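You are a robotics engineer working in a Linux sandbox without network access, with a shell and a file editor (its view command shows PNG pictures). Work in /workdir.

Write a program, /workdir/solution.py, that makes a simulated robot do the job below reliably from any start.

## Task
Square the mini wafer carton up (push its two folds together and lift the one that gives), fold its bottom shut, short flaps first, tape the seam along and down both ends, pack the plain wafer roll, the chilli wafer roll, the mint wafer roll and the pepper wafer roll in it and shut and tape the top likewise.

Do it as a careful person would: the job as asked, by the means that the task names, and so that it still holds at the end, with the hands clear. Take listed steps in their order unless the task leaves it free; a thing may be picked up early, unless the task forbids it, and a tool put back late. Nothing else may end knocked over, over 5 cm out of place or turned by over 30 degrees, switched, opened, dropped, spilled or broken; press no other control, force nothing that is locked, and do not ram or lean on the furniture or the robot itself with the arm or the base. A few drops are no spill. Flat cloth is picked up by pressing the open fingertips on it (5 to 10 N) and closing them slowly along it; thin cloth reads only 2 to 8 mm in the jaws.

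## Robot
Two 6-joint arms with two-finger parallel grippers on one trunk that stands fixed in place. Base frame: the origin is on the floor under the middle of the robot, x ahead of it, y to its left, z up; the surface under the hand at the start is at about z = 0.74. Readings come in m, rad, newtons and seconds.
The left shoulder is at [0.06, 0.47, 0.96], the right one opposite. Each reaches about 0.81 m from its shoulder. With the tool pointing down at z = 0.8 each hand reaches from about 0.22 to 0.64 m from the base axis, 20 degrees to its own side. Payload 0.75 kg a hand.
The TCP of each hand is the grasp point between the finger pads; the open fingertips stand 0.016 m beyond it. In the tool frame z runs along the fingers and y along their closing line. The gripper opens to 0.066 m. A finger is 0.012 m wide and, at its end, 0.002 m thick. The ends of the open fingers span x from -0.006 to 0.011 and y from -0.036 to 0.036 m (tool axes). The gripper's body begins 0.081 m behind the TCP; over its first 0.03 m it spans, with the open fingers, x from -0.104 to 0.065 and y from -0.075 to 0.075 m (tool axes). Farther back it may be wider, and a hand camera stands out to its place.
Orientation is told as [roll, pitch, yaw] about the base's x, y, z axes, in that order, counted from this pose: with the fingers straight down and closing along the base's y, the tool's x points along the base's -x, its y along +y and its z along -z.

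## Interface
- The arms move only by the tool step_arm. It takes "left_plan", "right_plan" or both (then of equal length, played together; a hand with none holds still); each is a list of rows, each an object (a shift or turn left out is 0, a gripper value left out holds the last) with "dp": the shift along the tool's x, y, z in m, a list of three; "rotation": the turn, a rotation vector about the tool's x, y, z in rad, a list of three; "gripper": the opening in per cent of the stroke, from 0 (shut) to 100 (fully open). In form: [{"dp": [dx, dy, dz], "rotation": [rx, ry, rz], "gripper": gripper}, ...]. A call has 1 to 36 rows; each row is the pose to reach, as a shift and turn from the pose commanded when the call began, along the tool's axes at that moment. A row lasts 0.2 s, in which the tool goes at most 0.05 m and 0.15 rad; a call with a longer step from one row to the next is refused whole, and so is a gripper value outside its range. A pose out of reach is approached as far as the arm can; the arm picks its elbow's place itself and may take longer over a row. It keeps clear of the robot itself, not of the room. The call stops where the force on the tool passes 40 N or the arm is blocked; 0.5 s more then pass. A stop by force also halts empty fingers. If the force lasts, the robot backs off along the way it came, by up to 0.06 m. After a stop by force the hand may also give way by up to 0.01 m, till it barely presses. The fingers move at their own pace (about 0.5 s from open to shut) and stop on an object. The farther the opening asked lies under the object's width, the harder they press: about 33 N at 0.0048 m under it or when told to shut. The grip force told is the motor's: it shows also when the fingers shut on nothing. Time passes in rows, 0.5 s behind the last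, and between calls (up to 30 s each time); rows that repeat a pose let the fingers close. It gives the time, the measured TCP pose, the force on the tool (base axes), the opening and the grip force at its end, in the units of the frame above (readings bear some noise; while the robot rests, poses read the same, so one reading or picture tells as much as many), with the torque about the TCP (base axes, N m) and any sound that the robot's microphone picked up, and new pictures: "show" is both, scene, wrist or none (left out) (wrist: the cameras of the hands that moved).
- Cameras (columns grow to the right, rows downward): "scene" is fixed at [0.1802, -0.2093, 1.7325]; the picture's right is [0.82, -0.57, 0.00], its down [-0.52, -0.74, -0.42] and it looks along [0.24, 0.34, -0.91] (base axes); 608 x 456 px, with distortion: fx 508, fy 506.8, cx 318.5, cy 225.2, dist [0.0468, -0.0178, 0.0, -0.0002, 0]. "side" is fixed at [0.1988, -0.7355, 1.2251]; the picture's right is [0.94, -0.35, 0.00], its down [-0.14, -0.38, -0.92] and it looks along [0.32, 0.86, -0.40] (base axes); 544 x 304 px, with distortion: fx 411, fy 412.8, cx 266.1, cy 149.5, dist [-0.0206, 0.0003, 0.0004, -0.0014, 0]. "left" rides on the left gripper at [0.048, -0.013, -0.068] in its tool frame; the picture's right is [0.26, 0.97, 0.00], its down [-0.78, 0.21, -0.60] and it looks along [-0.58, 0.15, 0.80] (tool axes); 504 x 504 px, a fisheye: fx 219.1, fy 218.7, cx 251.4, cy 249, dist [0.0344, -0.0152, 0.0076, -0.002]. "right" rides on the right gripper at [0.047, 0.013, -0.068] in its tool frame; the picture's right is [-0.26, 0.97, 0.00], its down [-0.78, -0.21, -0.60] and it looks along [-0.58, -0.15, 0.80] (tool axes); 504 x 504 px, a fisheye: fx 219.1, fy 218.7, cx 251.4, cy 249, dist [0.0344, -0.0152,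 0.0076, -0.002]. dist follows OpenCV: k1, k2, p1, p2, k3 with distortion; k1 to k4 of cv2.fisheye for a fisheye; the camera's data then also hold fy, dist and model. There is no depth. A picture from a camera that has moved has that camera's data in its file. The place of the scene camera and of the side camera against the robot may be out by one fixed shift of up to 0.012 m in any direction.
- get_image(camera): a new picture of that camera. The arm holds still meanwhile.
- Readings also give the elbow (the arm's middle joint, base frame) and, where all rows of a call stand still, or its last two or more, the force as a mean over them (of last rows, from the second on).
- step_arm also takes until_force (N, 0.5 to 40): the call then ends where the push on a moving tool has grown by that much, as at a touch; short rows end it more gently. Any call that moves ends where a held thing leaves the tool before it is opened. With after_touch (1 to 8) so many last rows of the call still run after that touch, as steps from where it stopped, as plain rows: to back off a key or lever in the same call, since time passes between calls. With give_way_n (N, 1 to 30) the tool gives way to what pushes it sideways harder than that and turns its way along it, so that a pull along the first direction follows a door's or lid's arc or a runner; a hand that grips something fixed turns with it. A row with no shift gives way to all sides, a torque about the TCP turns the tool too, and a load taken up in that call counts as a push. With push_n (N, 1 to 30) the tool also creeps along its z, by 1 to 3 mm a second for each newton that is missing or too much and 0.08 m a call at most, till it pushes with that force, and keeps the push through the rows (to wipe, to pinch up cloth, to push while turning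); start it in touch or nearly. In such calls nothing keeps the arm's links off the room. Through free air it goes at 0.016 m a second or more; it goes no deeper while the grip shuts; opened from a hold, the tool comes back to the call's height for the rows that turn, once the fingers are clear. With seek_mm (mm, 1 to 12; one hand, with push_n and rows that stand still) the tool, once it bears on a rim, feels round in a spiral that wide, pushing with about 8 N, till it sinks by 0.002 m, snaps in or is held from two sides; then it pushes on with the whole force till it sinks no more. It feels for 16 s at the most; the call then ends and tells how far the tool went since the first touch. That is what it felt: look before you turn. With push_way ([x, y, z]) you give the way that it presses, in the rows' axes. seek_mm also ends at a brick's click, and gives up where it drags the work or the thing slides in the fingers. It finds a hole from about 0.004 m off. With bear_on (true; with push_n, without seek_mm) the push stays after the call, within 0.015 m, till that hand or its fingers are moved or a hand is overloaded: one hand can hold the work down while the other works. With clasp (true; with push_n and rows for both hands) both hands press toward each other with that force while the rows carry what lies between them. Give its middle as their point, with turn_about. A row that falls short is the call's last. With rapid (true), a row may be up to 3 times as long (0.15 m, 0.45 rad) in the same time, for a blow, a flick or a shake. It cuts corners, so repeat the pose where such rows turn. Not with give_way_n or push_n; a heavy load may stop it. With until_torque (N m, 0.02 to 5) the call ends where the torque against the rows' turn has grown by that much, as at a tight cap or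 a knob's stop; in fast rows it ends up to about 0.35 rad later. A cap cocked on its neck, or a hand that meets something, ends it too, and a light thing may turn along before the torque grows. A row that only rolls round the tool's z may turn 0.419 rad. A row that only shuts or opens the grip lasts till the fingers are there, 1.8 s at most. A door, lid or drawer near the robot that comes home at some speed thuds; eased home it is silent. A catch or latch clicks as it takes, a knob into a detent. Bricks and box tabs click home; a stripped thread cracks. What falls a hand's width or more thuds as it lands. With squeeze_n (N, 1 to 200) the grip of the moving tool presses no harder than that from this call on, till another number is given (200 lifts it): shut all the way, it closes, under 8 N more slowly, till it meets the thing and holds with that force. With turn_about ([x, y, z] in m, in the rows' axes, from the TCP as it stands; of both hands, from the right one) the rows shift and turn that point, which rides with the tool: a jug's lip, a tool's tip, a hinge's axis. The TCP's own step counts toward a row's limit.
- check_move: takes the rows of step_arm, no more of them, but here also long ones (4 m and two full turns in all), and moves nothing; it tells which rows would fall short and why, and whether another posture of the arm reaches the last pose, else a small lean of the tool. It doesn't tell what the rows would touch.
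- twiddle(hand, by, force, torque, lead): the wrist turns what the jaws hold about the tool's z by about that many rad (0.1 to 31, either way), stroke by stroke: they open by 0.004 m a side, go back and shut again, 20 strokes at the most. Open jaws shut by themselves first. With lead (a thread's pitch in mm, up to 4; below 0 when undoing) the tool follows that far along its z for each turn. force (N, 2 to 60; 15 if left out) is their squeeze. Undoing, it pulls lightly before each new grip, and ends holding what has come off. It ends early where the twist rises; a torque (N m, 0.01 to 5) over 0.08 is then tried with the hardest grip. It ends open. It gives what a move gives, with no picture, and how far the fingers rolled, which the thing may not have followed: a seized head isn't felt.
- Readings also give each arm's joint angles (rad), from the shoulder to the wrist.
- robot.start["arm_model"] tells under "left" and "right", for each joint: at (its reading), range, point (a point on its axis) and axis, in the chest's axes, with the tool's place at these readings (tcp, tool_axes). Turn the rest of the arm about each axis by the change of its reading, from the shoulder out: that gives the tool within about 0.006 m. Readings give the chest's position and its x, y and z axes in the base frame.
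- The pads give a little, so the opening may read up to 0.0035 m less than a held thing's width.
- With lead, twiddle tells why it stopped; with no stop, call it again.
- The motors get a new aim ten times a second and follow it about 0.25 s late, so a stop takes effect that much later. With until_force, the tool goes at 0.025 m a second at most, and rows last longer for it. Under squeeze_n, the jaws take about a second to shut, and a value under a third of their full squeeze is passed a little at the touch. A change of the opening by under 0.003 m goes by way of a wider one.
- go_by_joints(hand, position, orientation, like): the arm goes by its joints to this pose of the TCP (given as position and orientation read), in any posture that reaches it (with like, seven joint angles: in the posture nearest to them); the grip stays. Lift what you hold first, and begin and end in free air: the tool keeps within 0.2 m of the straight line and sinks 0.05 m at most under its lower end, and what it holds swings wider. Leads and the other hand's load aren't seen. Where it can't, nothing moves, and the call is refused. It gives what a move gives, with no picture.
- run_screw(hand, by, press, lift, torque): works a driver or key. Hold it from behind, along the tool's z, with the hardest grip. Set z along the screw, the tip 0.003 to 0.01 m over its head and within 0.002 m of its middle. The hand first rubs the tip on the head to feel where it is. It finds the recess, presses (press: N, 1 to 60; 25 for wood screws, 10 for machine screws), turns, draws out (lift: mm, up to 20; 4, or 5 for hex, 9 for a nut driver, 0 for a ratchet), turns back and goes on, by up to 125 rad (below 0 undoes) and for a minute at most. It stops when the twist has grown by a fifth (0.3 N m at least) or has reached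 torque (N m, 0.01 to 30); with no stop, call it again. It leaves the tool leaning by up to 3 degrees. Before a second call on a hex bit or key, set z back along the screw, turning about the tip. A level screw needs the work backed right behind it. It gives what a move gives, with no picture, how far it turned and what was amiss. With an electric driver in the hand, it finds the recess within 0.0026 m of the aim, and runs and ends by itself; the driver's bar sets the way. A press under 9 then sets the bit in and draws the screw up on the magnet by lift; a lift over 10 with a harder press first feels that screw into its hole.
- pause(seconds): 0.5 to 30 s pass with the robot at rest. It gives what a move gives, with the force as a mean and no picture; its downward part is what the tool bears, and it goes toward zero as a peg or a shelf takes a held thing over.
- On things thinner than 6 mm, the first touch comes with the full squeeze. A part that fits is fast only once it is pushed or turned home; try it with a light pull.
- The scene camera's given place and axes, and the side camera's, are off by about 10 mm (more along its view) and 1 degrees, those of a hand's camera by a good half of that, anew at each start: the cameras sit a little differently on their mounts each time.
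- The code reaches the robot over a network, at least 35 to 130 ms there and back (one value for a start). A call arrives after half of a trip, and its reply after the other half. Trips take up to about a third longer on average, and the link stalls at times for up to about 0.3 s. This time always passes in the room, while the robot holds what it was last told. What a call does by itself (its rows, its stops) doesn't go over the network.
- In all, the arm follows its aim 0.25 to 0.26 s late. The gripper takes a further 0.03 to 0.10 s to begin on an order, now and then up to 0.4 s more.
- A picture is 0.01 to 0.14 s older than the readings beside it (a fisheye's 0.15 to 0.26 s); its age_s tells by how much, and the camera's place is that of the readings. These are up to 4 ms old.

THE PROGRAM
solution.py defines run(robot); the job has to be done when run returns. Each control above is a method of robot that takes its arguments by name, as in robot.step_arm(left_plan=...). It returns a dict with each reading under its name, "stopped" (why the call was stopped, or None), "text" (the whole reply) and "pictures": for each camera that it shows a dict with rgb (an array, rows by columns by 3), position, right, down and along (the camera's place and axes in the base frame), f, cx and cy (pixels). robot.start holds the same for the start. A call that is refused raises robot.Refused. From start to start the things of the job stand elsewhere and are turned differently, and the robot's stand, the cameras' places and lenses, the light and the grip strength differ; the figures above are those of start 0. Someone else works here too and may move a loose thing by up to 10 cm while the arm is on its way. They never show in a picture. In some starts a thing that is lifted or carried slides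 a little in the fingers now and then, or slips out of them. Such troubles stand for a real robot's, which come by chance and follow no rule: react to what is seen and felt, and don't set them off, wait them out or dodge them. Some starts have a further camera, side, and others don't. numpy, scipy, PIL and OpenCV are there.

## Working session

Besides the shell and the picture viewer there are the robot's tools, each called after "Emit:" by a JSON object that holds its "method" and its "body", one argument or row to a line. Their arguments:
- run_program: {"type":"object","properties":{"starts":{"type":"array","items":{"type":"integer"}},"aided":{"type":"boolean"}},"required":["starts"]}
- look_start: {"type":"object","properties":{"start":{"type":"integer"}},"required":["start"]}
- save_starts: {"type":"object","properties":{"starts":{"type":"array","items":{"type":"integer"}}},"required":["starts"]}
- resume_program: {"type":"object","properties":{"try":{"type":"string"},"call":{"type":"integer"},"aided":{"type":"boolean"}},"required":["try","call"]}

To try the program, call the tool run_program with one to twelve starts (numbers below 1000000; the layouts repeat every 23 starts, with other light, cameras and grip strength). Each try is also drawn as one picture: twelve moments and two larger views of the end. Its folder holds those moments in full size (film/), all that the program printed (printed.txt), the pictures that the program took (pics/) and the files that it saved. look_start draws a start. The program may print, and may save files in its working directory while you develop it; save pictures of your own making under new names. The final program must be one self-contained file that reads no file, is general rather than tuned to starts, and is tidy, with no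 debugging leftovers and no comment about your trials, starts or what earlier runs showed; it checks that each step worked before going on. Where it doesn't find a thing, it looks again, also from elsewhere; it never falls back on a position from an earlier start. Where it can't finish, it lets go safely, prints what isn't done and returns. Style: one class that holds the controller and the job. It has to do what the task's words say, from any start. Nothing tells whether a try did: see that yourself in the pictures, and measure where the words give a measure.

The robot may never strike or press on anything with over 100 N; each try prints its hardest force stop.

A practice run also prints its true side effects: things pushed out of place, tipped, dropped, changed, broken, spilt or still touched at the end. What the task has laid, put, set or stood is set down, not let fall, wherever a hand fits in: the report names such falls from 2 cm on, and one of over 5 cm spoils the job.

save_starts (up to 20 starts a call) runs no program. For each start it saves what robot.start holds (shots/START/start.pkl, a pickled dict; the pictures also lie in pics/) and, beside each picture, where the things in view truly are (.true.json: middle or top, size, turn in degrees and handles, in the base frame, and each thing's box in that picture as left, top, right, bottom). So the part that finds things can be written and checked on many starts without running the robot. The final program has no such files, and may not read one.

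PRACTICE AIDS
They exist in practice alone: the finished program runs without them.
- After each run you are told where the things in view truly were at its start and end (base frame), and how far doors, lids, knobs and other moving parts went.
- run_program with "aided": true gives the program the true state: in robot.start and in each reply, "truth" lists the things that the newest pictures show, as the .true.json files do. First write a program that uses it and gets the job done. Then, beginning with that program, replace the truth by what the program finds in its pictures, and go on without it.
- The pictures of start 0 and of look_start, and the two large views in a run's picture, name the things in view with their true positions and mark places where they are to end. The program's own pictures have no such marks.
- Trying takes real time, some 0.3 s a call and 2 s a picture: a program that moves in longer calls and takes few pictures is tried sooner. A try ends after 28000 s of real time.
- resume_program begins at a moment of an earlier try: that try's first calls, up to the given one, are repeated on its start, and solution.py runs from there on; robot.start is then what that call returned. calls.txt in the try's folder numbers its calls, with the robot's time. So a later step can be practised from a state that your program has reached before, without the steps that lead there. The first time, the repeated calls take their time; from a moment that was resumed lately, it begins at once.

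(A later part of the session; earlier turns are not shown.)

```bash
cd /workdir; cat src/6_tape.py
```

```text
    # ------------------------------------------------------------------ taping

    def lift_row(self, gun, angle, up=0.0, gap=None):
        """The hand over the gun's handle, `angle` along the arc on which the gun's nose stays on the table.
        It is turned against the handle as far as the wrist's range asks."""
        origin, axes = self.gun_frame(gun)

        def pose(yaw, angle):
            arc = (heading(yaw) * (1 - cos(angle)) + Z * sin(angle)) * 0.2
            return origin + axes[:, 0] * GUN_GRASP + arc + Z * (up - 0.003), frame(-Z, heading(yaw))

        yaw = next((yaw for yaw in gun['yaw'] - np.arange(30)
                    if self.leeway('right', [pose(yaw, 0), pose(yaw, 50)]) > 0.04), gun['yaw'])
        return *pose(yaw, angle), gap

    def find_gun(self):
        """Look for the gun. Where someone else has moved it, that is its place from now on."""
        last, (origin, axes) = self.gun, self.gun_frame(self.gun)
        self.gun = self.search('right', 'tape gun', self.fit_gun, origin + axes[:, 0] * 0.05)
        if not self.gun_taken and self.gun_astray(last, 0.022, 10):
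            self.gun_place = self.gun

    def gun_astray(self, place, shift=0.033, swing=22):
        """Whether the gun's middle lies more than `shift` from a place, or is turned by more than `swing`."""
        poses = [(origin + axes[:, 0] * GUN_MIDDLE, axes) for origin, axes in map(self.gun_frame, (self.gun, place))]
        return bool((np.array(distance(*poses)) > (shift, math.radians(swing))).any())

    def grasp_gun(self, row, squeeze):
        """Shut the right hand on the handle at a row, having seen from above that the gun still lies there."""
        position, axes, _ = row
        self.travel({'right': (position + Z * 0.12, axes, STROKE)})
        seen, fitting = self.fit([self.snap('right')], self.lying_gun, self.gun, {'x': 0.02, 'y': 0.02, 'yaw': 5})
        moved = distance(self.gun_frame(seen), self.gun_frame(self.gun))[0]
        self.note('gun', moved, fitting)
        if fitting < 0.7 or moved > 0.01:
            raise RuntimeError('the gun has moved')
        self.move({'right': (position + Z * 0.06, axes, None)})
        self.move({'right': row}, speed=0.01, hold=2, until_force=14)
        self.grip('right', 0, squeeze_n=squeeze)
        if not 0.016 < self.gap('right') < 0.03:
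            self.let_go('right', STROKE)
            raise RuntimeError('the handle is not between the fingers')
        self.gun_taken = True

    def lay_gun(self, rows):
        """Lay the held gun in its place along some rows, and see that it lies there."""
        self.travel({'right': (rows[0][0] + Z * 0.035, *rows[0][1:])})
        self.move({'right': rows}, speed=0.012, push={'right': 0 * Z}, hold=2)
        self.let_go('right', 0.05)
        self.gun = self.gun_place
        self.shift({'right': Z * 0.14})
        self.find_gun()
        self.gun_taken = self.gun_astray(self.gun_place)

    def tail_row(self, gun, way, lean=0, angle=0, up=0.0):
        """The hand round the gun's tail, `angle` along the arc on which the gun's nose stays on the table.
        It faces one `way` or the other, and its fingers `lean` toward the nose."""
        (origin, axes), ahead = self.gun_frame(gun), heading(gun['yaw'])
        return (origin - axes[:, 0] * 0.038 + (ahead * (1 - cos(angle)) + Z * sin(angle)) * 0.28 + Z * up,
                frame(ahead * sin(lean) - Z * cos(lean), ahead * way), None)

    def tail_rows(self, way, lean):
        """Rows that draw the gun up by its tail until it hangs, and rows that lay it in its place the right side up."""
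        start, upright = self.tail_row(self.gun, way, lean), self.tail_row(self.gun, way, up=0.32)
        out = self.wrist('right', upright) * [1, 1, 0]
        hanging = upright[0] + unit(out) * np.clip(np.linalg.norm(out), 0.27, 0.44) - out, upright[1]
        return ([start] + [(*pose, None) for pose in between(start, hanging, 8)],
                [self.tail_row(self.gun_place, -way if self.gun['roll'] else way, min(32, angle * 0.55), angle, 0.012)
                 for angle in range(80, -1, -10)])

    def make_way(self):
        """Find the dropped gun, and slide the carton aside if the gun lies astray by it or does not show."""
        self.park('left')
        try:
            self.find_gun()
        except RuntimeError:
            site = ASIDE_SITES[0]
        else:
            points = np.vstack([part for part, _ in self.lying_gun(self.gun)])
            if self.apart(self.box, points) > 0.11 or not self.gun_astray(self.gun_place, 0.08, 30):
                return
            site = max(ASIDE_SITES, key=lambda site: self.apart({**self.box, **dict(zip(PLACE, site))}, points))
        self.park('right')
        self.bring_to(site)
        self.park('left')
        self.find_gun()

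    def slide_gun(self):
        """Press the fingertips on the gun's roll and draw it toward its place; one that stands on edge tips over."""
        roll, home = (self.lying_gun(gun)[1][0] for gun in (self.gun, self.gun_place))
        top, by = np.append(roll.mean(axis=0)[:2], roll[:, 2].max()), (home - roll).mean(axis=0) * [1, 1, 0]
        swing, gap = (self.gun_place['yaw'] - self.gun['yaw'] + 180) % 360 - 180, STROKE
        if self.gun['roll'] % 180:
            axle = self.gun_frame(self.gun)[1][:, 2]
            by, swing, gap = axle * math.copysign(0.075, by @ axle), 0, 0
        out = unit((top - SHOULDER) * [1, 1, 0])

        def rows(swing, lean):
            axes = frame(out * sin(lean) - Z * cos(lean), -out)
            return [tip_at(top + by * share, turn(Z, swing * (share - 0.5)) @ axes, gap)
                    for share in np.linspace(0, 1, 7)]

        options = [rows(swing * share, lean) for share in (1, 0.5, 0) for lean in (0, 15, 30, 40, 50)]
        track = next((option for option in options if self.leeway('right', option) > 0.1), options[-1])
        self.travel({'right': (track[0][0] + Z * 0.07, *track[0][1:])})
        self.move({'right': (track[0][0] + Z * 0.015, *track[0][1:])}, until_force=14)
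        self.move({'right': track[0]}, speed=0.004, push={'right': -Z * 12})
        self.move({'right': track}, speed=0.012)
        self.release({'right': Z * 0.1})
        self.gun = {**self.gun, 'x': self.gun['x'] + by[0], 'y': self.gun['y'] + by[1]}
        self.find_gun()

    def recover_gun(self):
        """Slide a dropped gun back to its place. Where that won't do, take it up by its tail and lay it there."""
        def merit(option):
            up, down = self.tail_rows(*option)
            room = min(self.clearance('right', row)[[1, 2, 4]].min() for row in up)
            return min(room, 0.02) + 0.1 * min(self.leeway('right', up), self.leeway('right', down), 0.1) \
                - 0.0001 * abs(option[1])

        self.make_way()
        for _ in range(4):
            if self.gun['roll'] == 180:
                if self.gun_astray({**self.gun_place, 'roll': 180}, 0.08, 60):
                    self.slide_gun()
            elif self.gun_astray(self.gun_place):
                self.slide_gun()
        if not self.gun_astray(self.gun_place):
            self.gun_taken = False
            return
        up, down = self.tail_rows(*max(((way, lean) for way in (1, -1) for lean in range(-45, 46, 15)), key=merit))
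        self.grasp_gun(up[0], 12)
        self.load['right'] = slab(Z * 0.15, X * 0.05, Y * 0.06, Z * 0.13)
        self.put_down['right'] = 'lay_gun', down
        self.move({'right': up}, speed=0.012, push={'right': Z * GUN_WEIGHT}, hold=4)
        self.check('hanging')
        self.grip('right', 0, squeeze_n=200)
        self.lay_gun(down)

    def hold_gun(self, held):
        origin, axes = self.gun_frame(held)
        self.held = held
        self.load['right'] = np.vstack([part[::3] for part, _ in self.gun_parts(held)] + [origin + axes @ ROLLER])

    def see_held_gun(self, give=1):
        """Measure how the gun sits in the right hand's fingers, which it may pry open by about `give` degrees."""
        if not 0.016 < self.gap('right') < 0.032:
            raise RuntimeError('the gun is not in the hand')
        shot = self.snap('right')
        position, axes = forward('right', shot['q'] + self.offset['right'])

        def parts(gun):
            return [(position + part @ axes.T, colour) for part, colour in self.gun_parts(gun)[1:]]

        held, fitting = self.fit([shot], parts, self.held, {
            'x': 0.01, 'z': 0.01, 'pitch': 8, 'y': 0.002, 'yaw': give, 'roll': give})
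        self.hold_gun(held)
        self.note('held', fitting, *self.load['right'][-1], self.held['pitch'], self.held['yaw'], self.held['roll'])
        if fitting < 0.7 or self.held['pitch'] > (-42 if give == 1 else -25):
            raise RuntimeError('the gun does not sit well in the hand')

    def take_gun(self):
        """Grasp the handle and lift it, so that the gun swings in the fingers until its tail meets the hand."""
        self.find_gun()
        self.put_down['right'] = 'lay_gun', [self.lift_row(self.gun_place, angle) for angle in range(50, -1, -10)]
        self.grasp_gun(self.lift_row(self.gun, 0), 18)
        self.hold_gun(dict(x=-GUN_GRASP * cos(51), y=0, z=-GUN_GRASP * sin(51), yaw=0, pitch=-51, roll=180))
        self.move({'right': [self.lift_row(self.gun, angle) for angle in range(10, 51, 10)]}, speed=0.015,
                  push={'right': Z * GUN_WEIGHT})
        self.grip('right', 0, squeeze_n=200)
        self.move({'right': self.lift_row(self.gun, 50, 0.035)}, hold=2)
        self.see_held_gun()

    def top(self):
        return self.box_frame(self.box)[0] + Z * (LONG_HINGE + CARD / 2)

    def roller_row(self, along, up, lean, twist=0, skew=0):
        """The row that has the gun's roller `along` the seam and `up` over the top, with the handle leaning ahead
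        and `skew` to the seam. `twist` turns the wrist on, to make up for the give of the wrist and the fingers."""
        ahead, way = heading(self.box['yaw']), heading(self.box['yaw'] + skew)
        nose, roll = -Z * cos(lean) - way * sin(lean), Z * sin(lean) - way * cos(lean)
        origin, held = self.gun_frame(self.held)
        axes = np.column_stack([nose, roll, np.cross(nose, roll)]) @ held.T
        return (self.top() + ahead * along + Z * up - axes @ (origin + held @ ROLLER),
                axes @ about_z(math.radians(twist)), None)

    def roll_tape(self, keys, push=0, speed=0.008):
        """Take the roller through some (along, up, lean, twist). Gives how many rips of tape were heard."""
        before = self.sounds.count('rip')
        self.move({'right': [self.roller_row(*key) for key in keys]}, speed, 0.05, rise=3,
                  push={'right': Z * GUN_WEIGHT + push})
        return self.sounds.count('rip') - before

    def hold_seam(self):
        """Press both long flaps shut with the left hand, a fingertip on each."""
        ahead = heading(self.box['yaw'])

        def row(hand, angle, up):
            return tip_at(self.top() + ahead * 0.04 + Z * (0.055 * cos(angle) + up),
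                          frame(-ahead * sin(35) - Z * cos(35), -Z), WIDTH - 0.002 - 0.11 * sin(angle))

        self.approach_box(lambda hand: row(hand, 50, 0.06), ['left'])
        self.sweep(row, [(50, 0.06), (50, 0.008)], 4, ['left'])
        self.sweep(row, [(50, 0.008), (60, 0.005), (72, 0.003), (90, 0.002)], 2, ['left'], push={'left': -Z * 12})
        self.press({'left': -Z * 14})
        self.feel_shut('left')

    def hold_edge(self):
        """Hold the carton down at its far edge, out of the gun's way."""
        ahead, far = heading(self.box['yaw']), heading(self.box['yaw'] - 90)
        axes, spot = frame(-heading(80) * sin(50) - Z * cos(50), Z), self.top() + far * 0.058
        self.release({'left': Z * 0.05 + ahead * 0.02})
        self.move({'left': (self.aim['left'][0] + Y * 0.08 + Z * 0.03, self.aim['left'][1], 0)})
        self.move({'left': [tip_at(spot + Z * 0.05 + (far + ahead) * 0.03, axes), tip_at(spot + Z * 0.02, axes)]})
        self.move({'left': tip_at(spot + Z * 0.004, axes)}, speed=0.004, push={'left': -Z * 14})

    def tape_first_end(self):
        """Press the roller on the right end wall, harder until the tape rips off the roll, and roll it down and up.
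        Tells whether tape was drawn on the way down."""
        push, wall, passes = heading(self.box['yaw']) * 5, END + ROLLER_RADIUS, []

        def press(twist, up):
            return self.roll_tape([(twist / 5000 - wall, up, -18, twist)], push, 0.004)

        self.roll_tape([(-wall - 0.03, 0, -15), (-wall - 0.015, -0.01, -18)], speed=0.015)
        for twist in range(3, 22, 3):
            if passes or press(twist, -0.01):
                press(twist + 2, -0.023)
                passes.append(press(twist + 2, -0.045))
                if passes[-1] or len(passes) > 3:
                    break
        self.note('first', twist, passes)
        if not passes:
            raise RuntimeError('the tape does not take on the first end')
        press(twist + 2, -0.002)
        self.roll_tape([(-wall - 0.012, 0.03, -8), (0.008 - END, 0.028, 8)], speed=0.006)
        return any(passes)

    def tape_along(self):
        """Roll along the seam; half way, the left hand makes way for the gun."""
        self.see_held_gun()
        rips = self.roll_tape([(0.008 - END, ROLLER_RADIUS, 8)], -Z * 6, 0.004)
        rips += self.roll_tape([(-0.015, ROLLER_RADIUS, 3)], -Z * 6)
        self.hold_edge()
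        rips += self.roll_tape([(0.03, ROLLER_RADIUS, 11), (END - 0.003, ROLLER_RADIUS, 14)], -Z * 6)
        self.note('along', rips)
        return rips > 3

    def tape_last_end(self):
        """Press the roller on the left end wall and roll it down. The gun yields in the fingers, so it is looked at
        and aimed anew for each harder press. Tells whether tape was drawn on the way down."""
        push, wall, passes = -heading(self.box['yaw']) * 5, END + ROLLER_RADIUS, []

        def press(harder, *heights):
            return self.roll_tape([(wall - 0.002 - 0.001 * harder, up, 64 - 3 * ramp(-up, 0.046, 0.058), -5 - harder, 3)
                                   for up in heights], push, 0.004)

        def roll_down(harder):
            rips = press(harder, -0.026, -0.046)
            self.see_held_gun(8)
            position, axes = self.pose('right')
            short = (position + axes @ self.load['right'][-1] - self.top())[2] + 0.045
            self.note('short', short)
            self.check('down')
            return rips + (press(harder, -0.05 - min(short, 0.01)) if short > 0 else 0)

        self.roll_tape([(END + 0.005, 0.027, 20), (wall + 0.008, 0.02, 55, 0, 3), (wall + 0.012, -0.012, 64, 0, 3)])
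        for harder in range(9):
            ripped = press(harder, -0.024 if passes else -0.014)
            self.see_held_gun(8)
            if ripped or passes:
                passes.append(roll_down(harder))
                self.check('end')
                if passes[-1] or len(passes) > 2:
                    break
        self.note('last', harder, passes, self.gap('right'), self.clearance('right', self.pose('right'))[1])
        return any(passes)

    def cut_tape(self):
        """Draw the gun away from the left end wall until the tape snaps."""
        wall, before = END + ROLLER_RADIUS, self.sounds.count('snap')
        self.roll_tape([(wall + 0.015, -0.042, 57), (wall + 0.05, -0.03, 45)])
        for out, up, lean in ((0.07, -0.02, 38), (0.08, -0.005, 33), (0.09, 0.02, 30), (0.09, 0.05, 25)):
            self.roll_tape([(wall + out, up, lean)])
            if self.sounds.count('snap') > before:
                break
        self.note('rips', 'snap', self.sounds.count('snap') - before, out, up)
        self.roll_tape([(wall + 0.06, 0.07, 20)], speed=0.02)

    def tape_seam(self):
        """Draw one strip up the right end, along the seam and down the left end, and cut it."""
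        self.travel({'right': self.roller_row(-END - 0.065, -0.01, -10)})
        self.hold_seam()
        self.expect(dict.fromkeys(FLAPS, 90), {})
        self.see_held_gun()
        laid = [self.tape_first_end(), self.tape_along()]
        unstrained = self.held
        laid.append(self.tape_last_end())
        self.strips += 1
        self.strip_laid = all(laid) or self.strips > 2
        self.hold_gun({**self.held, 'yaw': unstrained['yaw'], 'roll': unstrained['roll'], 'y': unstrained['y']})
        self.cut_tape()
        self.release({'left': Y * 0.05 + Z * 0.08})
        self.park('left')
        self.roll_tape([(0.05, 0.06, 10), (-END - 0.03, 0.05, 0), (-END - 0.075, -0.01, -5)], speed=0.025)

    def tape_ends(self, height):
        """A spot in the middle of each end wall: its place, the way the tape runs there and the hands that see it."""
        middle = np.array([self.box['x'], self.box['y'], height])
        return [(middle + heading(self.box['yaw']) * SIDE[hand] * END, Z, [hand]) for hand in HANDS]

    def tape_run(self):
        """Spots all along the seam and down both ends; rather than go on adding strips, shorter ends will do."""
        along, top = heading(self.box['yaw']), self.top()
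        return ([(top + along * run, along, HANDS) for run in np.linspace(-0.108, 0.108, 9)]
                + self.tape_ends(top[2] - 0.014) + self.tape_ends(top[2] - (0.03 if self.strips > 2 else 0.048)))

    def find_tape(self, *runs):
        """The number of the first run of spots that shows tape at every spot, or None."""
        across = heading(self.box['yaw'] - 90)

        def shows(shot, spot, way):
            points = self.grid(spot - across * 0.056 - way * 0.004, across * 0.002, way * 0.002, 57, 5)
            tints = np.diff(np.log(self.sample(shot, points) + 8.0), axis=-1)
            middle, *sides = (np.median(tints[:, first:first + 11], axis=(0, 1)) for first in (23, 0, 46))
            return np.linalg.norm(sides - middle, axis=1).min() > 0.05

        for lean, bearing in ((60, -15), (50, 10), (66, -35)):
            shots = self.look(HANDS, self.box_frame(self.box)[0], 0.32, lean, bearing)
            runs = [[(spot, way, hands) for spot, way, hands in run
                     if not any(shows(shot, spot, way) for shot in shots if shot['hand'] in hands)] for run in runs]
            self.note('bare', [[np.round((spot - self.top()) * 1000).tolist() for spot, *_ in run] for run in runs])
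            if [] in runs:
                return runs.index([])
        return None
```

```bash
cd /workdir; cat src/8_job.py src/5_shut.py src/7_pack.py
```

```text
    # ------------------------------------------------------------------ the job

    def retreat(self):
        """Stop pressing, draw the hands back into free air, and put back what they hold."""
        for hand in HANDS:
            if self.holding(hand):
                with contextlib.suppress(RuntimeError):
                    self.grip(hand, 0)
                if self.gap(hand) < 0.012:
                    self.let_go(hand, 0)
            position, axes = self.aim[hand]
            for shift in (Z * 0.02 - axes[:, 2] * 0.02 * (not self.holding(hand)), Z * max(0.01, 0.95 - position[2])):
                with contextlib.suppress(RuntimeError):
                    self.release({hand: shift})
        for hand in HANDS:
            if self.holding(hand):
                self.set_down(hand)
            self.park(hand)

    def set_down(self, hand):
        method, way = self.put_down[hand]
        getattr(self, method)(way)

    def achieve(self, task, step, done, tries):
        """Repeat a step until its result is seen; after trouble, draw back and look at the carton again."""
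        trouble = None
        for attempt in range(tries + 1):
            try:
                if trouble:
                    self.retreat()
                    if self.box:
                        self.find_box()
                trouble = None
                if done():
                    self.mark(task)
                    return True
                if attempt < tries:
                    step()
            except RuntimeError as error:
                trouble = error
                print(f'Trouble while trying to {task}: {trouble}.')
        self.mark(task)
        return False

    def erect(self):
        """The next step from a flat carton to one that stands square."""
        if self.box['shear'] > 77:
            self.stand_up()
        elif self.box['shear'] > 30 or self.placed_well():
            self.square_up()
        else:
            self.slide_flat()

    def stands_at(self, x, y, yaw):
        return math.hypot(self.box['x'] - x, self.box['y'] - y) < 0.015 and abs(self.box['yaw'] - yaw) < 4

    def bring_to(self, site):
        """Slide the carton to a site; a loaded one that stays behind is pinched harder."""
        for attempt in range(4):
            if self.stands_at(*site):
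                return
            self.turn_box(*site, 0.01 if attempt and self.packed else 0.002)
        raise RuntimeError('the carton does not go where it is turned to')

    def centre_box(self, site=CLOSING_SITE, least_y=-0.09):
        """Bring a carton that has strayed out of the hands' reach back to a site."""
        if abs(self.box['x'] - site[0]) > 0.035 or not least_y < self.box['y'] < 0.05 or abs(self.box['yaw'] - 90) > 12:
            self.bring_to((*site, 90))

    def tape(self, face):
        """The next step toward a taped seam: put a dropped gun back, lay a strip of tape, or look at that strip."""
        if self.gun_taken:
            self.recover_gun()
        elif not self.strip_laid:
            if not self.long_flaps_set:
                self.shut_flaps()
            self.bring_to(TAPING_SITE)
            self.take_gun()
            self.tape_seam()
            self.set_down('right')
            self.find_box()
        else:
            self.bring_to(TURNING_SITE)
            if self.find_tape(self.tape_run()) is not None:
                self.taped.add(face)
                self.strips = 0
            self.strip_laid = False

    def stages(self):
        """For each stage of the job: its name, its step, the test of its result and how often it may be tried."""
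        def closing(face):
            return [(f'fold the short {face} flaps', self.crease_short_flaps,
                     lambda: min(self.box['left'], self.box['right']) > 40, 3),
                    (f'fold the long {face} flaps', self.shut_flaps, lambda: self.long_flaps_set, 5),
                    (f'tape the {face}', lambda: self.tape(face), lambda: face in self.taped, 16)]

        def packing(name):
            return f'pack the {name} roll', lambda: self.pack(name), lambda: name in self.see_packed(), 6

        return [('find the things', lambda: self.survey(self.calibrate()), lambda: len(self.rolls) == len(ROLLS), 3),
                ('square the carton up', self.erect, lambda: self.box['roll'] == 90, 10),
                *closing('bottom'),
                ('turn the carton over', self.turn_over, self.turned_over, 3),
                *map(packing, ROLLS),
                *closing('top')]

    def work(self):
        stages = self.stages()
        while stages and self.achieve(*stages[0]):
            stages.pop(0)
        with contextlib.suppress(RuntimeError):
            self.retreat()
        left = ', '.join(task for task, *_ in stages)
        print(f'Not done: {left}.' if left else 'The carton is packed and taped.')


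def run(robot):
    CartonJob(robot).work()

    # ------------------------------------------------------------------ shutting the flaps

    def flap_row(self, hand, name, angle, radius=0.055, off=0.004, along=0.0):
        """A shut fingertip `off` the outside of an upper flap that is folded in by `angle`."""
        middle, edge, out = self.box_walls(self.box)[name]
        inward = -heading(self.box['yaw']) * SIDE[hand]
        if name in HANDS:
            hinge, out, axes = middle + Z * SHORT_HINGE, -inward, frame(inward * sin(50) - Z * cos(50), -X)
        else:
            upright = Z * cos(18) + out * sin(18)
            hinge, axes = middle + Z * LONG_HINGE + edge * along, frame(inward * sin(40) - upright * cos(40), upright)
        return tip_at(hinge + (Z * cos(angle) - out * sin(angle)) * radius + (out * cos(angle) + Z * sin(angle)) * off,
                      axes, 0)

    def rim_row(self, hand, aside, lean, twist, gap, out=0.0, up=0.0):
        """A finger that lies over an end's rim, `aside` from its middle, and holds the short flap down. The hand
        leans toward the robot and twists, so that its other finger can fold the far long flap."""
        middle, edge, _ = self.box_walls(self.box)[hand]
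        inward, far = -heading(self.box['yaw']) * SIDE[hand], heading(self.box['yaw'] - 90)
        far, upright = far * cos(lean) + Z * sin(lean), Z * cos(lean) - far * sin(lean)
        fingers, back = inward * sin(54) - upright * cos(54), inward * cos(54) + upright * sin(54)
        across, back = far * cos(twist) + back * sin(twist), back * cos(twist) - far * sin(twist)
        rim = middle + edge * aside + Z * (SHORT_HINGE + up) - inward * out
        return tip_at(rim + fingers * 0.036 + back * 0.0108 + across * (gap / 2 + 0.0117), frame(fingers, back), gap)

    def crease_short_flaps(self):
        """Bend both short flaps well in, so that they spring back only part of the way. This squares the walls."""
        def row(hand, angle, radius=0.05, off=0.004):
            return self.flap_row(hand, hand, angle, radius, off)

        self.centre_box()
        self.approach_box(lambda hand: row(hand, 0, 0.08, 0.05))
        self.expect({'left': 56, 'right': 56, 'shear': max(self.box['shear'], 87)}, {'left': 56}, {'right': 56}, {})
        self.sweep(row, [(0, 0.08, 0.05), (0, 0.05, 0.02), (0, 0.05, 0.004)], 3)
        self.sweep(row, [(0,), (112,)], 14, hold=8)
        self.check('creased')
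        self.sweep(row, [(112, 0.05, 0.004), (60, 0.05, 0.02), (40, 0.06, 0.06)], 4)
        self.find_box()

    def shut_flaps(self):
        """Hold the short flaps down, fold the long ones over them and press these flat."""
        def row(hand, lean, twist, gap, out, up):
            if hand == 'left':
                return self.rim_row(hand, -0.041, 0, 0, 0, out, up)
            return self.rim_row(hand, 0.021, lean, twist, gap, out, up)

        def near(angle, radius, off):
            return self.flap_row('left', 'near', angle, radius, off, -0.065)

        def far(angle, radius, off):
            return self.flap_row('right', 'far', angle, radius, off, -0.085)

        over, down = (8, 12, STROKE, 0.04, 0.07), (8, 12, STROKE, 0, RIM)
        half, most, whole = (25, 25, 0.062, 0, RIM), (37, 34, 0.045, 0, RIM), (39, 35, 0.036, 0, RIM)
        self.centre_box()
        self.approach_box(lambda hand: row(hand, *over))
        across = heading(self.box['yaw'] - 90)
        self.expect({'near': 52, 'far': 52, 'left': 87, 'right': 87}, {'near': 20, 'far': 20})
        self.sweep(row, [over, (8, 12, STROKE, 0.005, 0.03), down], 5)
        self.press(dict.fromkeys(HANDS, -Z * 11))
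        self.check('short')
        self.sweep(row, [down, half, most, whole], 4, ['right'])
        self.check('far')
        self.release({'left': heading(self.box['yaw']) * 0.06 + Z * 0.09})
        self.move({'left': [near(0, 0.11, 0.03), near(0, 0.06, 0.025)]})
        for angles, force in (((0, 15, 30), 5), ((45, 60), 7), ((78,), 8)):
            self.move({'left': [near(angle, 0.053, 0.004) for angle in angles]}, 0.008,
                      push={'left': (across * cos(angles[-1]) - Z * sin(angles[-1])) * force})
            self.check(f'near{angles[-1]}')
        self.sweep(row, [whole, most, half], 3, ['right'], push={'right': 0 * Z})
        self.sweep(row, [half, (25, 25, 0.062, 0.06, 0.045), (25, 25, 0.062, 0.06, 0.12)], 4, ['right'])
        self.move({'left': near(90, 0.053, 0.003)}, 0.005, push={'left': -Z * 12})
        self.feel_shut('left')
        self.check('near90')
        self.travel({'right': far(25, 0.11, 0.03)})
        self.move({'right': far(25, 0.058, 0.012)})
        self.move({'right': [far(angle, 0.055, 0.004) for angle in (35, 50, 70, 90)]}, 0.008, push={'right': -Z * 9})
        self.feel_shut('right')
        self.check('both')
        self.call('pause', seconds=10)
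        self.release(dict.fromkeys(HANDS, Z * 0.1))
        self.long_flaps_set = True
        self.find_box()

    def feel_shut(self, hand):
        """A fingertip that presses on a long flap has to come to rest level with the carton's top."""
        self.note('shut', hand, self.tip(hand)[2] - self.top()[2])
        if abs(self.tip(hand)[2] - self.top()[2]) > 0.008:
            self.long_flaps_set = False
            raise RuntimeError('a long flap does not lie flat')

    def turn_box(self, x, y, yaw, pinch):
        """Take the standing carton between two fingertips, aimed `pinch` into its ends, and slide it round on the
        table. For a long reach, the hands lean farther toward their shoulders."""
        def leaning(stretch, hand, x, y, yaw, out, up):
            bearing, lean = 90 + (yaw - 90) * ({'left': 0.8, 'right': 0.45}[hand] - 0.35 * stretch), 27 + 22 * stretch
            axes = frame(-heading(bearing) * SIDE[hand] * sin(lean) - Z * cos(lean), -Z * SIDE[hand])
            return tip_at(np.array([x, y, self.box['z'] + up]) + heading(yaw) * SIDE[hand] * (END + out), axes, 0)

        def row(hand, *key):
            rows = [leaning(stretch, hand, *key) for stretch in np.linspace(0, 1, 41)]
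            return next((row for row in rows if np.linalg.norm(self.wrist(hand, row)) < 0.585), rows[-1])

        self.approach_box(lambda hand: row(hand, self.box['x'], self.box['y'], self.box['yaw'], 0.035, 0.13))
        start, end = [self.box[key] for key in PLACE], [x, y, yaw]
        self.expect({'x': x, 'y': y, 'yaw': yaw}, {})
        self.sweep(row, [start + [0.035, 0.13], start + [0.025, 0.013], start + [-pinch, 0.013]], 5)
        self.sweep(row, [start + [-pinch, 0.013], end + [-pinch, 0.013]], 18, hold=2)
        self.sweep(row, [end + [-pinch, 0.013], end + [0.025, 0.016], end + [0.035, 0.13]], 4)
        self.find_box()

    # ------------------------------------------------------------------ packing

    @staticmethod
    def roll_row(middle, along, tilt, up=0.0, gap=None):
        """The left hand round a roll. It leans back along the roll, and by `tilt` round it; tilted far, it takes the
        roll less deep, to keep the lower finger off the table."""
        upright = turn(along, tilt) @ Z
        return (middle + along * 0.022 + upright * (0.008 + 0.004 * ramp(abs(tilt), 18, 27)) + Z * up,
                frame(along * sin(20) - upright * cos(20), -along), gap)

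    def roll_grasp(self, name):
        """The way along a roll and the tilt that leave the hand within reach and clearest of all else. Grasps like
        those that have just missed come last."""
        middle, yaw = self.rolls[name]

        def rows(grasp):
            return [self.roll_row(middle, *grasp, up, STROKE) for up in (0.18, 0.1, 0)]

        def merit(grasp):
            (along, tilt), low = grasp, rows(grasp)[-1]
            _, deck, leaflet, _, box = self.clearance('left', low)
            room = min(deck - 0.008, leaflet, box, self.room(hand_outline(low), but=name), 0.01)
            misses = sum(along @ way > 0 and tilt == angle for way, angle in self.misses)
            return room + 0.02 * min(self.leeway('left', rows(grasp)), 0.45) - 0.0001 * abs(tilt) + 0.001 * along[1] \
                - 0.01 * misses

        grasps = [(heading(yaw + back), tilt) for back in (0, 180) for tilt in range(-27, 28, 9)]
        for grasp in sorted(grasps, key=merit, reverse=True):
            if self.allowed('left', rows(grasp)):
                return grasp
        raise RuntimeError(f'the {name} roll is out of reach')

    def roll_sits(self, name):
        """Whether a roll is felt in the left hand and shows as far back as it belongs, or as the camera sees; held by
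        its end, it would catch on the flaps."""
        (position, axes), (front, rear) = self.pose('left'), self.load['left'].reshape(4, 2, 3).mean(axis=0)
        points = position + self.grid(rear - Y * 0.03, Y * 0.001, unit(front - rear) * 0.001, 61, 40) @ axes.T
        shot = self.snap('left')
        lit = self.tints(shot, points)[2]
        rearmost = lit * (np.cumsum(lit, axis=0) <= 14)
        share = (self.shares(shot, points, [name])[0][..., 0] * rearmost).sum() / (1 + rearmost.sum())
        self.note('sits', name, share, self.gap('left'))
        return 0.04 < self.gap('left') < 0.056 and share > 0.03

    def take_roll(self, name):
        for _ in range(4):
            middle, grasp = self.rolls[name][0], self.roll_grasp(name)
            self.travel({'left': self.roll_row(middle, *grasp, 0.1, STROKE)})
            self.find_roll(name, middle, [self.snap('left')])
            middle, yaw = self.rolls[name]
            along, tilt = heading(yaw) * np.sign(heading(yaw) @ grasp[0]), grasp[1]
            self.note('roll', *middle[:2], yaw, *along[:2], tilt)
            if (np.array(distance(self.aim['left'], self.roll_row(middle, along, tilt, 0.1))) < (0.012, 0.15)).all():
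                break
        else:
            raise RuntimeError(f'the {name} roll does not stay in its place')
        self.misses.append(grasp)
        rows = [self.roll_row(middle, along, tilt, up) for up in (0.05, 0)]
        with contextlib.suppress(RuntimeError):
            self.move({'left': rows}, 0.01, hold=2, until_force=12)
        if self.pose('left')[0][2] > rows[-1][0][2] + 0.006:
            raise RuntimeError(f'the hand does not get down round the {name} roll')
        self.grip('left', 0, squeeze_n=12)
        position, axes = self.aim['left']
        self.load['left'] = slab(middle - position, along * 0.052, np.cross(along, Z) * ROLL_RADIUS,
                                 Z * ROLL_RADIUS) @ axes
        if not self.roll_sits(name):
            self.let_go('left', STROKE)
            raise RuntimeError(f'the {name} roll is not well between the fingers')
        self.put_down['left'] = 'return_roll', (position, axes)
        self.shift({'left': Z * 0.18})
        self.misses = []

    def return_roll(self, pose):
        """Set the held roll down where it was taken."""
        self.travel({'left': (pose[0] + Z * 0.15, pose[1], None)})
        with contextlib.suppress(RuntimeError):
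            self.move({'left': (*pose, None)}, speed=0.012, hold=2, until_force=14)
        self.let_go('left', STROKE)
        self.shift({'left': Z * 0.15})

    def berth_row(self, hand, spot, up, gap=None):
        """The hand round a roll that lies across the carton, `spot` along it. It tilts so as to clear the end flaps."""
        centre, axes = self.box_frame(self.box)
        across = heading(self.box['yaw'] - 90)
        middle = centre * [1, 1, 0] + axes[:, 0] * spot + across * 0.005 + Z * (TABLE + 2 * CARD + ROLL_RADIUS)
        return self.roll_row(middle, across, 16 * np.sign(spot) * ramp(abs(spot), 0.03, 0.06), up, gap)

    def berth(self):
        """The spot along the carton that is farthest from the packed rolls, and how far it is from them."""
        spots = np.linspace(0.06, -0.06, 61)
        room = [min((abs(spot - other) for other in self.packed.values()), default=1) for spot in spots]
        return spots[np.argmax(room)], max(room)

    def make_room(self):
        """Put the shut fingers between two packed rolls and open them, so that the rolls go to the carton's ends."""
        spots = sorted(self.packed.values())
        entry, end = min((((low + high) / 2, ROLL_RADIUS * (2 * k + 2 - len(spots)))
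                          for k, (low, high) in enumerate(zip(spots, spots[1:]))), key=lambda way: abs(way[0] - way[1]))
        entry = np.clip(entry, -0.06, 0.06)
        self.note('room', entry, end)
        self.sweep(self.berth_row, [(0, 0.17, 0), (entry * 0.6, 0.14, 0), (entry, 0.05, 0)], 4, ['left'])
        self.sweep(self.berth_row, [(entry, 0.05, 0), (entry, 0.002, 0), (end, 0.002, 0.02), (end, 0.002, STROKE)], 7,
                   ['left'], hold=3)
        self.sweep(self.berth_row, [(end, 0.002, 0.05), (end, 0.06, 0.05), (0, 0.17, STROKE)], 4, ['left'])

    def lay_roll(self, name):
        """Set the held roll down across the carton, and let go only where it has got to the floor."""
        spot = self.berth()[0]
        self.note('berth', *self.berth())
        self.approach_box(lambda hand: self.berth_row(hand, spot * 0.6, 0.17), ['left'])
        if not self.roll_sits(name):
            raise RuntimeError(f'the {name} roll has slid in the fingers')
        self.sweep(self.berth_row, [(spot * 0.6, 0.17), (spot, 0.05), (spot, -0.002)], 8, ['left'], hold=2)
        landed = self.pose('left')[0][2] - self.aim['left'][0][2] < 0.014
        if landed:
            self.let_go('left', 0.058)
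        self.shift({'left': Z * 0.045 - heading(self.box['yaw']) * spot * 0.2 * landed}, speed=0.008)
        self.move({'left': [self.berth_row('left', spot * 0.5, 0.11), self.berth_row('left', 0, 0.17)]}, speed=0.015)
        if not landed:
            raise RuntimeError('the roll does not get down to the floor')

    def see_packed(self):
        """Look down into the carton, and note where along it each roll lies."""
        self.centre_box(PACKING_SITE, 0)
        self.travel({'left': self.berth_row('left', 0, 0.17, STROKE)}, hold=3)
        shots, (centre, axes) = [self.snap('left')], self.box_frame(self.box)
        self.packed = {}
        for name in ROLLS:
            found = self.fit_roll(shots, name, centre, 0.14)
            if found and (np.abs((found[0] - centre) @ axes[:, :2]) < (LENGTH / 2, WIDTH / 2)).all():
                self.packed[name] = float((found[0] - centre) @ axes[:, 0])
        self.note('packed', *self.packed.values())
        return self.packed

    def pack(self, name):
        for _ in range(2):
            if self.berth()[1] < 0.056:
                self.approach_box(lambda hand: self.berth_row(hand, 0, 0.17, STROKE), ['left'])
                self.make_room()
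                self.see_packed()
        self.take_roll(name)
        self.lay_roll(name)
        self.find_box(['right'])
```

```bash
cd /workdir; cat src/2_vision.py | sed -n 1,80p; cat dev/drop.py dev/b.py dev/full.py
```

```text
    # ------------------------------------------------------------------ cameras and calibration

    @staticmethod
    def told_camera(picture):
        axes = np.column_stack([picture['right'], picture['down'], picture['along']])
        return np.array(picture['position']), Rotation.from_matrix(axes).as_matrix()

    def snap(self, hand):
        """A picture from a hand's camera, its fingers blacked out, with the joint readings at which it was taken."""
        picture = self.robot.get_image(camera=hand)['pictures'][hand]
        place, view = self.told_camera(picture)
        axes = view @ self.told_mount[hand][1].T
        q = inverse(hand, (place - axes @ self.told_mount[hand][0], axes), self.read_joints(hand))
        shot = {**picture, 'rgb': picture['rgb'].copy(), 'hand': hand, 'q': self.read_joints(hand) if q is None else q}
        position, axes = forward(hand, shot['q'] + self.offset[hand])
        for side in (-1, 1):
            corners = (FINGER + Y * self.gap(hand) / 2) * [1, side, 1]
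            edges = np.vstack([np.linspace(a, b, 9) for a in corners for b in corners])
            spots = np.column_stack(self.pixels(shot, position + edges @ axes.T))
            cv2.fillConvexPoly(shot['rgb'], cv2.convexHull(np.clip(spots, -200, 700).astype(np.int32)), (0, 0, 0))
        return shot

    def camera(self, shot):
        """Where the camera of a shot truly was."""
        hand = shot['hand']
        position, axes = forward(hand, shot['q'] + self.offset[hand])
        return position + axes @ self.mount[hand][0], axes @ self.mount[hand][1]

    def pixels(self, shot, points):
        place, view = self.camera(shot)
        x, y, z = np.moveaxis((points - place) @ view, -1, 0)
        radius = np.hypot(x, y) + 1e-9
        angle = np.arctan2(radius, z)
        bent = angle * np.polyval([*shot['dist'][::-1], 1], angle ** 2)
        scale = np.where(angle < 1.3, bent, 9) / radius
        return ((shot['f'] * x * scale + shot['cx']).astype(np.float32),
                (shot['fy'] * y * scale + shot['cy']).astype(np.float32))

    def sample(self, shot, points):
        """The colours that a shot shows at a grid of points."""
        return cv2.remap(np.ascontiguousarray(shot['rgb']), *self.pixels(shot, points), cv2.INTER_LINEAR)

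    @staticmethod
    def grid(origin, across, down, width, height):
        columns, rows = np.meshgrid(np.arange(width), np.arange(height))
        return origin + columns[..., None] * across + rows[..., None] * down

    def features(self, shot, plane):
        """Marks in a shot that is flattened onto a plane: their spots, descriptors, places and rays."""
        grey = cv2.cvtColor(self.sample(shot, self.grid(*plane)), cv2.COLOR_RGB2GRAY)
        block = np.ones((9, 9), np.uint8)
        lit = cv2.erode((cv2.morphologyEx(grey, cv2.MORPH_CLOSE, block) > 60).astype(np.uint8), block)
        sift = cv2.SIFT_create(contrastThreshold=0.03)
        marks = list({mark.pt: mark for mark in sift.detect(grey, lit) if mark.size < 14}.values())
        if len(marks) < 10:
            return None
        for mark in marks:
            mark.angle = 0
        marks, codes = sift.compute(grey, marks)
        spots = np.array([mark.pt for mark in marks]) - 0.25
        places = plane[0] + spots @ np.array(plane[1:3])
        place, view = self.camera(shot)
        rays = (places - place) @ view
        return spots, np.sqrt(codes / (codes.sum(axis=1, keepdims=True) + 1)), places, \
            rays / np.linalg.norm(rays, axis=1, keepdims=True)

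    @staticmethod
    def matches(a, b):
        likeness = a[1] @ b[1].T * (np.linalg.norm(a[0][:, None] - b[0], axis=2) < 80)
        first, second = np.arange(len(likeness)), likeness.argmax(axis=1)
        best, mutual = likeness[first, second], likeness.argmax(axis=0)[second] == first
        likeness[first, second] = 0
        good = mutual & (best > 0.88) & (1 - best < 0.6 * (1 - likeness.max(axis=1)))
        if good.sum() < 10:
            return []
        first, second = first[good], second[good]
        agree = cv2.findHomography(a[0][first], b[0][second], cv2.RANSAC, 3.0)[1].ravel() > 0
        return list(zip(first[agree], second[agree])) if agree.sum() >= 10 else []

    def landmarks(self, shots):
def drops(robot, seed, count):
    j=start(robot); j.checking=False; rng=np.random.default_rng(seed); np.set_printoptions(precision=3)
    def gun():
        for c in ('scene','side'):
            if c in j.cams:
                t=j.seen(robot.get_image(camera=c)).get('red tape gun'); j.n+=1
                if t: return f"{fmt(np.array(t['centre'])*1000)} yaw {t['yaw']:.0f} tilt {t['tilt']}"
        return 'unseen'
    slide=j.slide_gun
    def st(g): return f"({g['x']*1000:.0f},{g['y']*1000:.0f},{g['yaw']:.0f},r{g['roll']})"
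    def sg(self):
        a=st(self.gun); CartonJob.slide_gun(self); print('   slide',a,'->',st(self.gun))
    Dev.slide_gun=sg
    def tr(self,*a): print('   hang from',st(self.gun)); return CartonJob.grasp_gun(self,*a)
    Dev.grasp_gun=lambda self,row,sq: tr(self,row,sq) if sq==12 else CartonJob.grasp_gun(self,row,sq)
    for k in range(count):
        try:
            j.bring_to(TAPING_SITE); j.take_gun()
            u=rng.random(); a=j.aim['right']; b=j.roller_row(-END-0.065,-0.01,-10); kind=rng.choice(['take','way','way','over'])
            if kind=='take': goal=(a[0]-Z*0.03*u,a[1],None)
            elif kind=='way': goal=(*between(a,(b[0]+Z*0.02,b[1]),20)[int(u*20)],None)
            else: goal=j.roller_row(-END-0.075+u*0.045,-0.01+0.06*u,-5)
            j.travel({'right':goal}); j.let_go('right',0.05); j.call('pause',seconds=1)
        except RuntimeError as e: print('  (',e,')'); kind='own'
        print(f'#{j.n} drop {k} {kind} from {fmt(j.tip("right")*1000)}: {gun()}')
        j.mark(); j.retreat(); j.find_box()
        if not j.achieve('recover',j.recover_gun,lambda: not j.gun_taken,4): print('FAILED',gun()); break
        print(f'  #{j.n} back',gun())
#!/usr/bin/env python3
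"""b.py exp.py [run_folder_prefix call]: solution.py = src + harness + exp;  b.py: the clean program"""
import sys,glob,base64,zlib,subprocess,os
src=''.join(open(f).read() for f in sorted(glob.glob('/workdir/src/*.py')))
if len(sys.argv)>1:
    blob=''
    if len(sys.argv)>2:
        run=sorted(glob.glob(f'/workdir/runs/{sys.argv[2]}*'),key=len)[0]; blob=base64.b64encode(zlib.compress(open(f'{run}/state_{sys.argv[3]}.pkl','rb').read())).decode(); print(run)
    src+=open('/workdir/dev/harness.py').read()+open(sys.argv[1]).read()+f'\nBLOB={blob!r}\n'
else:
    import re; src=re.sub(r'(?m)^ +self\.(note|check|mark)\(.*\)\n','',src)
compile(src,'solution.py','exec'); open('/workdir/solution.py','w').write(src); subprocess.run('date')
def run(robot):
    j=start(robot); j.checking=False
    j.work()
```

```bash
cd /workdir; grep -n "allowed" src/*.py /tmp/src_117/*.py; grep -n -A14 "def allowed" /tmp/src_117/*.py; sed -n 80,197p src/2_vision.py; python -m pyflakes --version
```

```text
src/7_pack.py:30:            if self.allowed('left', rows(grasp)):
/tmp/src_117/1_motion.py:173:    def allowed(self, hand, rows):
/tmp/src_117/6_tape.py:100:                                         if self.allowed('right', self.tail_rows(*option)[0][::-4])), options[0]))
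/tmp/src_117/7_pack.py:30:            if self.allowed('left', rows(grasp)):
/tmp/src_117/1_motion.py:173:    def allowed(self, hand, rows):
/tmp/src_117/1_motion.py-174-        """Whether the arm can follow some rows without coming nearer to the robot's body than the robot lets it."""
/tmp/src_117/1_motion.py-175-        if self.leeway(hand, rows) < 0:
/tmp/src_117/1_motion.py-176-            return False
/tmp/src_117/1_motion.py-177-        position, axes = self.sent[hand]
/tmp/src_117/1_motion.py-178-        plan = [{'dp': (axes.T @ (place - position)).tolist(), 'rotation': rotation_vector(axes.T @ turned).tolist()}
/tmp/src_117/1_motion.py-179-                for place, turned in (forward(hand, self.solve(hand, row)) for row in rows)]
/tmp/src_117/1_motion.py-180-        return "robot's body" not in self.robot.check_move(**{hand + '_plan': plan})['text']
/tmp/src_117/1_motion.py-181-
/tmp/src_117/1_motion.py-182-    def route(self, hand, goal):
/tmp/src_117/1_motion.py-183-        """Joint postures that lead to the goal's through free air."""
/tmp/src_117/1_motion.py-184-        start = self.joints[hand]
/tmp/src_117/1_motion.py-185-
/tmp/src_117/1_motion.py-186-        def room(q):
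/tmp/src_117/1_motion.py-187-            return self.clearance(hand, forward(hand, q + self.offset[hand]))
    def landmarks(self, shots):
        """Marks on the table and the leaflet that three or more shots show: (shot, landmark, ray) and places."""
        slope = X * cos(60) + Z * sin(60)
        planes = [(np.array([0.68, 0.42, 0.75]), -Y / 1000, -X / 1000, 880, 520),
                  (np.array([0.67, 0.35, TABLE]) + slope * 0.34, -Y / 1000, -slope / 1000, 700, 380)]
        sightings, places = [], []
        for plane in planes:
            found = {k: marks for k, shot in enumerate(shots) if (marks := self.features(shot, plane))}
            groups = {}
            for m in found:
                for n in (n for n in found if n < m):
                    for i, j in self.matches(found[m], found[n]):
                        group = groups.get((m, i), frozenset([(m, i)])) | groups.get((n, j), frozenset([(n, j)]))
                        groups.update(dict.fromkeys(group, group))
            for group in set(groups.values()):
                if len(group) >= 3 and len({k for k, _ in group}) == len(group):
                    sightings += [(k, len(places), *found[k][3][i]) for k, i in group]
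                    places.append(np.median([found[k][2][i] for k, i in group], axis=0))
        return np.array(sightings), np.array(places)

    def adjust(self, shots, sightings, places):
        """Fit the joints' offsets and the cameras' mounts to the sightings. Gives their errors and the places."""
        seen_in, landmark, rays = sightings[:, 0].astype(int), sightings[:, 1].astype(int), sightings[:, 2:]
        spread = np.array(([0.02] * 3 + [0.05] * 3 + [0.004] * 3 + [0.008] * 3) * 2
                          + ([0.0004] * 3 + [0.001] * 3) * len(shots))
        state = np.zeros(len(spread))

        def blocks(values, columns, count):
            return sparse.bsr_matrix((values, columns, np.arange(len(values) + 1)),
                                     shape=(3 * len(values), values.shape[2] * count)).tocsr()

        def adopt():
            for hand, values in zip(HANDS, state[:24].reshape(2, 12)):
                self.offset[hand] = values[:6].copy()
                place, view = self.told_mount[hand]
                self.mount[hand] = place + values[6:9], rotation(values[9:]) @ view

        for tolerance in (0.1, 0.05, 0.02, 0.01, 0.005, 0.003, 0.003, 0.003, 0.003):
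            adopt()
            chain = np.hstack([np.zeros((6 * len(shots), 24)), np.eye(6 * len(shots))])
            eyes, views = [], []
            for k, (shot, jitter) in enumerate(zip(shots, state[24:].reshape(-1, 6))):
                hand, (place, view) = shot['hand'], self.camera(shot)
                q = shot['q'] + self.offset[hand]
                (position, axes), joints = forward(hand, q), jacobian(hand, q)
                joints[:3] += np.cross(joints[3:].T, place - position).T
                column = 12 * HANDS.index(hand)
                chain[6 * k:6 * k + 6, column:column + 12] = np.hstack([joints, np.kron(np.eye(2), axes)])
                eyes.append(place + jitter[:3])
                views.append(rotation(jitter[3:]) @ view)
            seen = np.einsum('nij,nj->ni', np.array(views)[seen_in], rays)
            toward = places[landmark] - np.array(eyes)[seen_in]
            reach = np.linalg.norm(toward, axis=1, keepdims=True)
            toward /= reach
            errors = np.linalg.norm(toward - seen, axis=1)
            weight = 500 / np.sqrt(1 + (errors / tolerance) ** 2)[:, None, None]
            by_place = weight * (np.eye(3) - toward[:, :, None] * toward[:, None, :]) / reach[:, :, None]
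            by_camera = np.concatenate([-by_place, weight * np.cross(np.eye(3), seen[:, None])], axis=2)
            miss = (weight[:, 0] * (toward - seen)).ravel()
            cameras, points = blocks(by_camera, seen_in, len(shots)), blocks(by_place, landmark, len(places))
            firmness = np.tile(np.eye(3) * 400, (len(places), 1, 1))
            np.add.at(firmness, landmark, np.einsum('nki,nkj->nij', by_place, by_place))
            slack = blocks(np.linalg.inv(firmness), np.arange(len(places)), len(places))
            link = cameras.T @ points
            normal = chain.T @ (cameras.T @ cameras - link @ slack @ link.T).toarray() @ chain
            slope = chain.T @ (cameras.T @ miss - link @ (slack @ (points.T @ miss)))
            step = -np.linalg.solve(normal + np.diag(spread ** -2), slope + state / spread ** 2)
            state += step
            places = places - (slack @ (points.T @ miss + link.T @ (chain @ step))).reshape(-1, 3)
        adopt()
        return errors, places

    def calibrate(self):
        """Learn how far the joints' readings and the cameras' told places are off, from views of the table."""
        shots = []
        self.park(*HANDS)
        for hand in HANDS:
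            for posture in CALIBRATION_POSTURES:
                self.travel({hand: (*forward(hand, posture), None)})
                shots.append(self.snap(hand))
            self.travel({hand: self.rest_pose(hand)})
            table = np.vstack([self.sample(shot, self.grid(np.array([0.2, -0.4, TABLE]), X / 100, Y / 100, 42, 80))
                               for shot in shots if shot['hand'] == hand]).reshape(-1, 3)
            tints = -np.diff(np.log(table[table.min(axis=1) > 70] + 8.0), axis=1)
            white = np.zeros(2)
            for width in (0.25, 0.15, 0.08):
                white = np.median(tints[np.linalg.norm(tints - white, axis=1) < width], axis=0)
            self.white[hand] = white
        sightings, places = self.landmarks(shots)
        if len(sightings) < 400:
            raise RuntimeError('too few landmarks to calibrate on')
        errors, places = self.adjust(shots, sightings, places)
        for hand in HANDS:
            self.aim[hand] = forward(hand, self.joints[hand] + self.offset[hand])
        agreeing = np.bincount(sightings[errors < 0.006, 0].astype(int), minlength=len(shots))
        if (errors < 0.006).mean() < 0.85 or (agreeing.reshape(2, -1) >= 15).sum(axis=1).min() < 5:
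            raise RuntimeError('the calibration views disagree')
        leaflet = places[(places[:, 0] > 0.6) & (places[:, 2] > 0.81) & (np.abs(places[:, 1]) < 0.2)]
        if len(leaflet) > 20:
            self.leaflet_foot = np.percentile(leaflet[:, 0] - (leaflet[:, 2] - TABLE) * cos(60) / sin(60), 15)
        return shots

    def look(self, hands, target, reach=0.28, lean=35, bearing=0):
        """Pictures of a spot from each hand that gets there, from its own side turned round the spot by `bearing`."""
        goals = {}
        for hand in hands:
            for more, out in ((0, 0), (8, 0), (8, 0.04), (16, 0.04), (-15, 0), (24, 0.08), (-30, 0), (30, 0.15)):
                away = heading(SIDE[hand] * (105 + bearing)) * sin(lean + more) + Z * cos(lean + more)
                axes = frame(-away, -X)
                goals[hand] = target + away * (reach + out) - axes @ self.mount[hand][0], axes, STROKE
                if self.solve(hand, goals[hand], margin=0.1) is not None \
                        and self.clearance(hand, goals[hand])[[0, 1, 2, -1]].min() > 0.02:
                    break
        goals = {hand: goal for hand, goal in goals.items() if self.solve(hand, goal) is not None}
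        if goals:
            self.travel(goals)
        return [self.snap(hand) for hand in goals]
python3.13: No module named pyflakes
```

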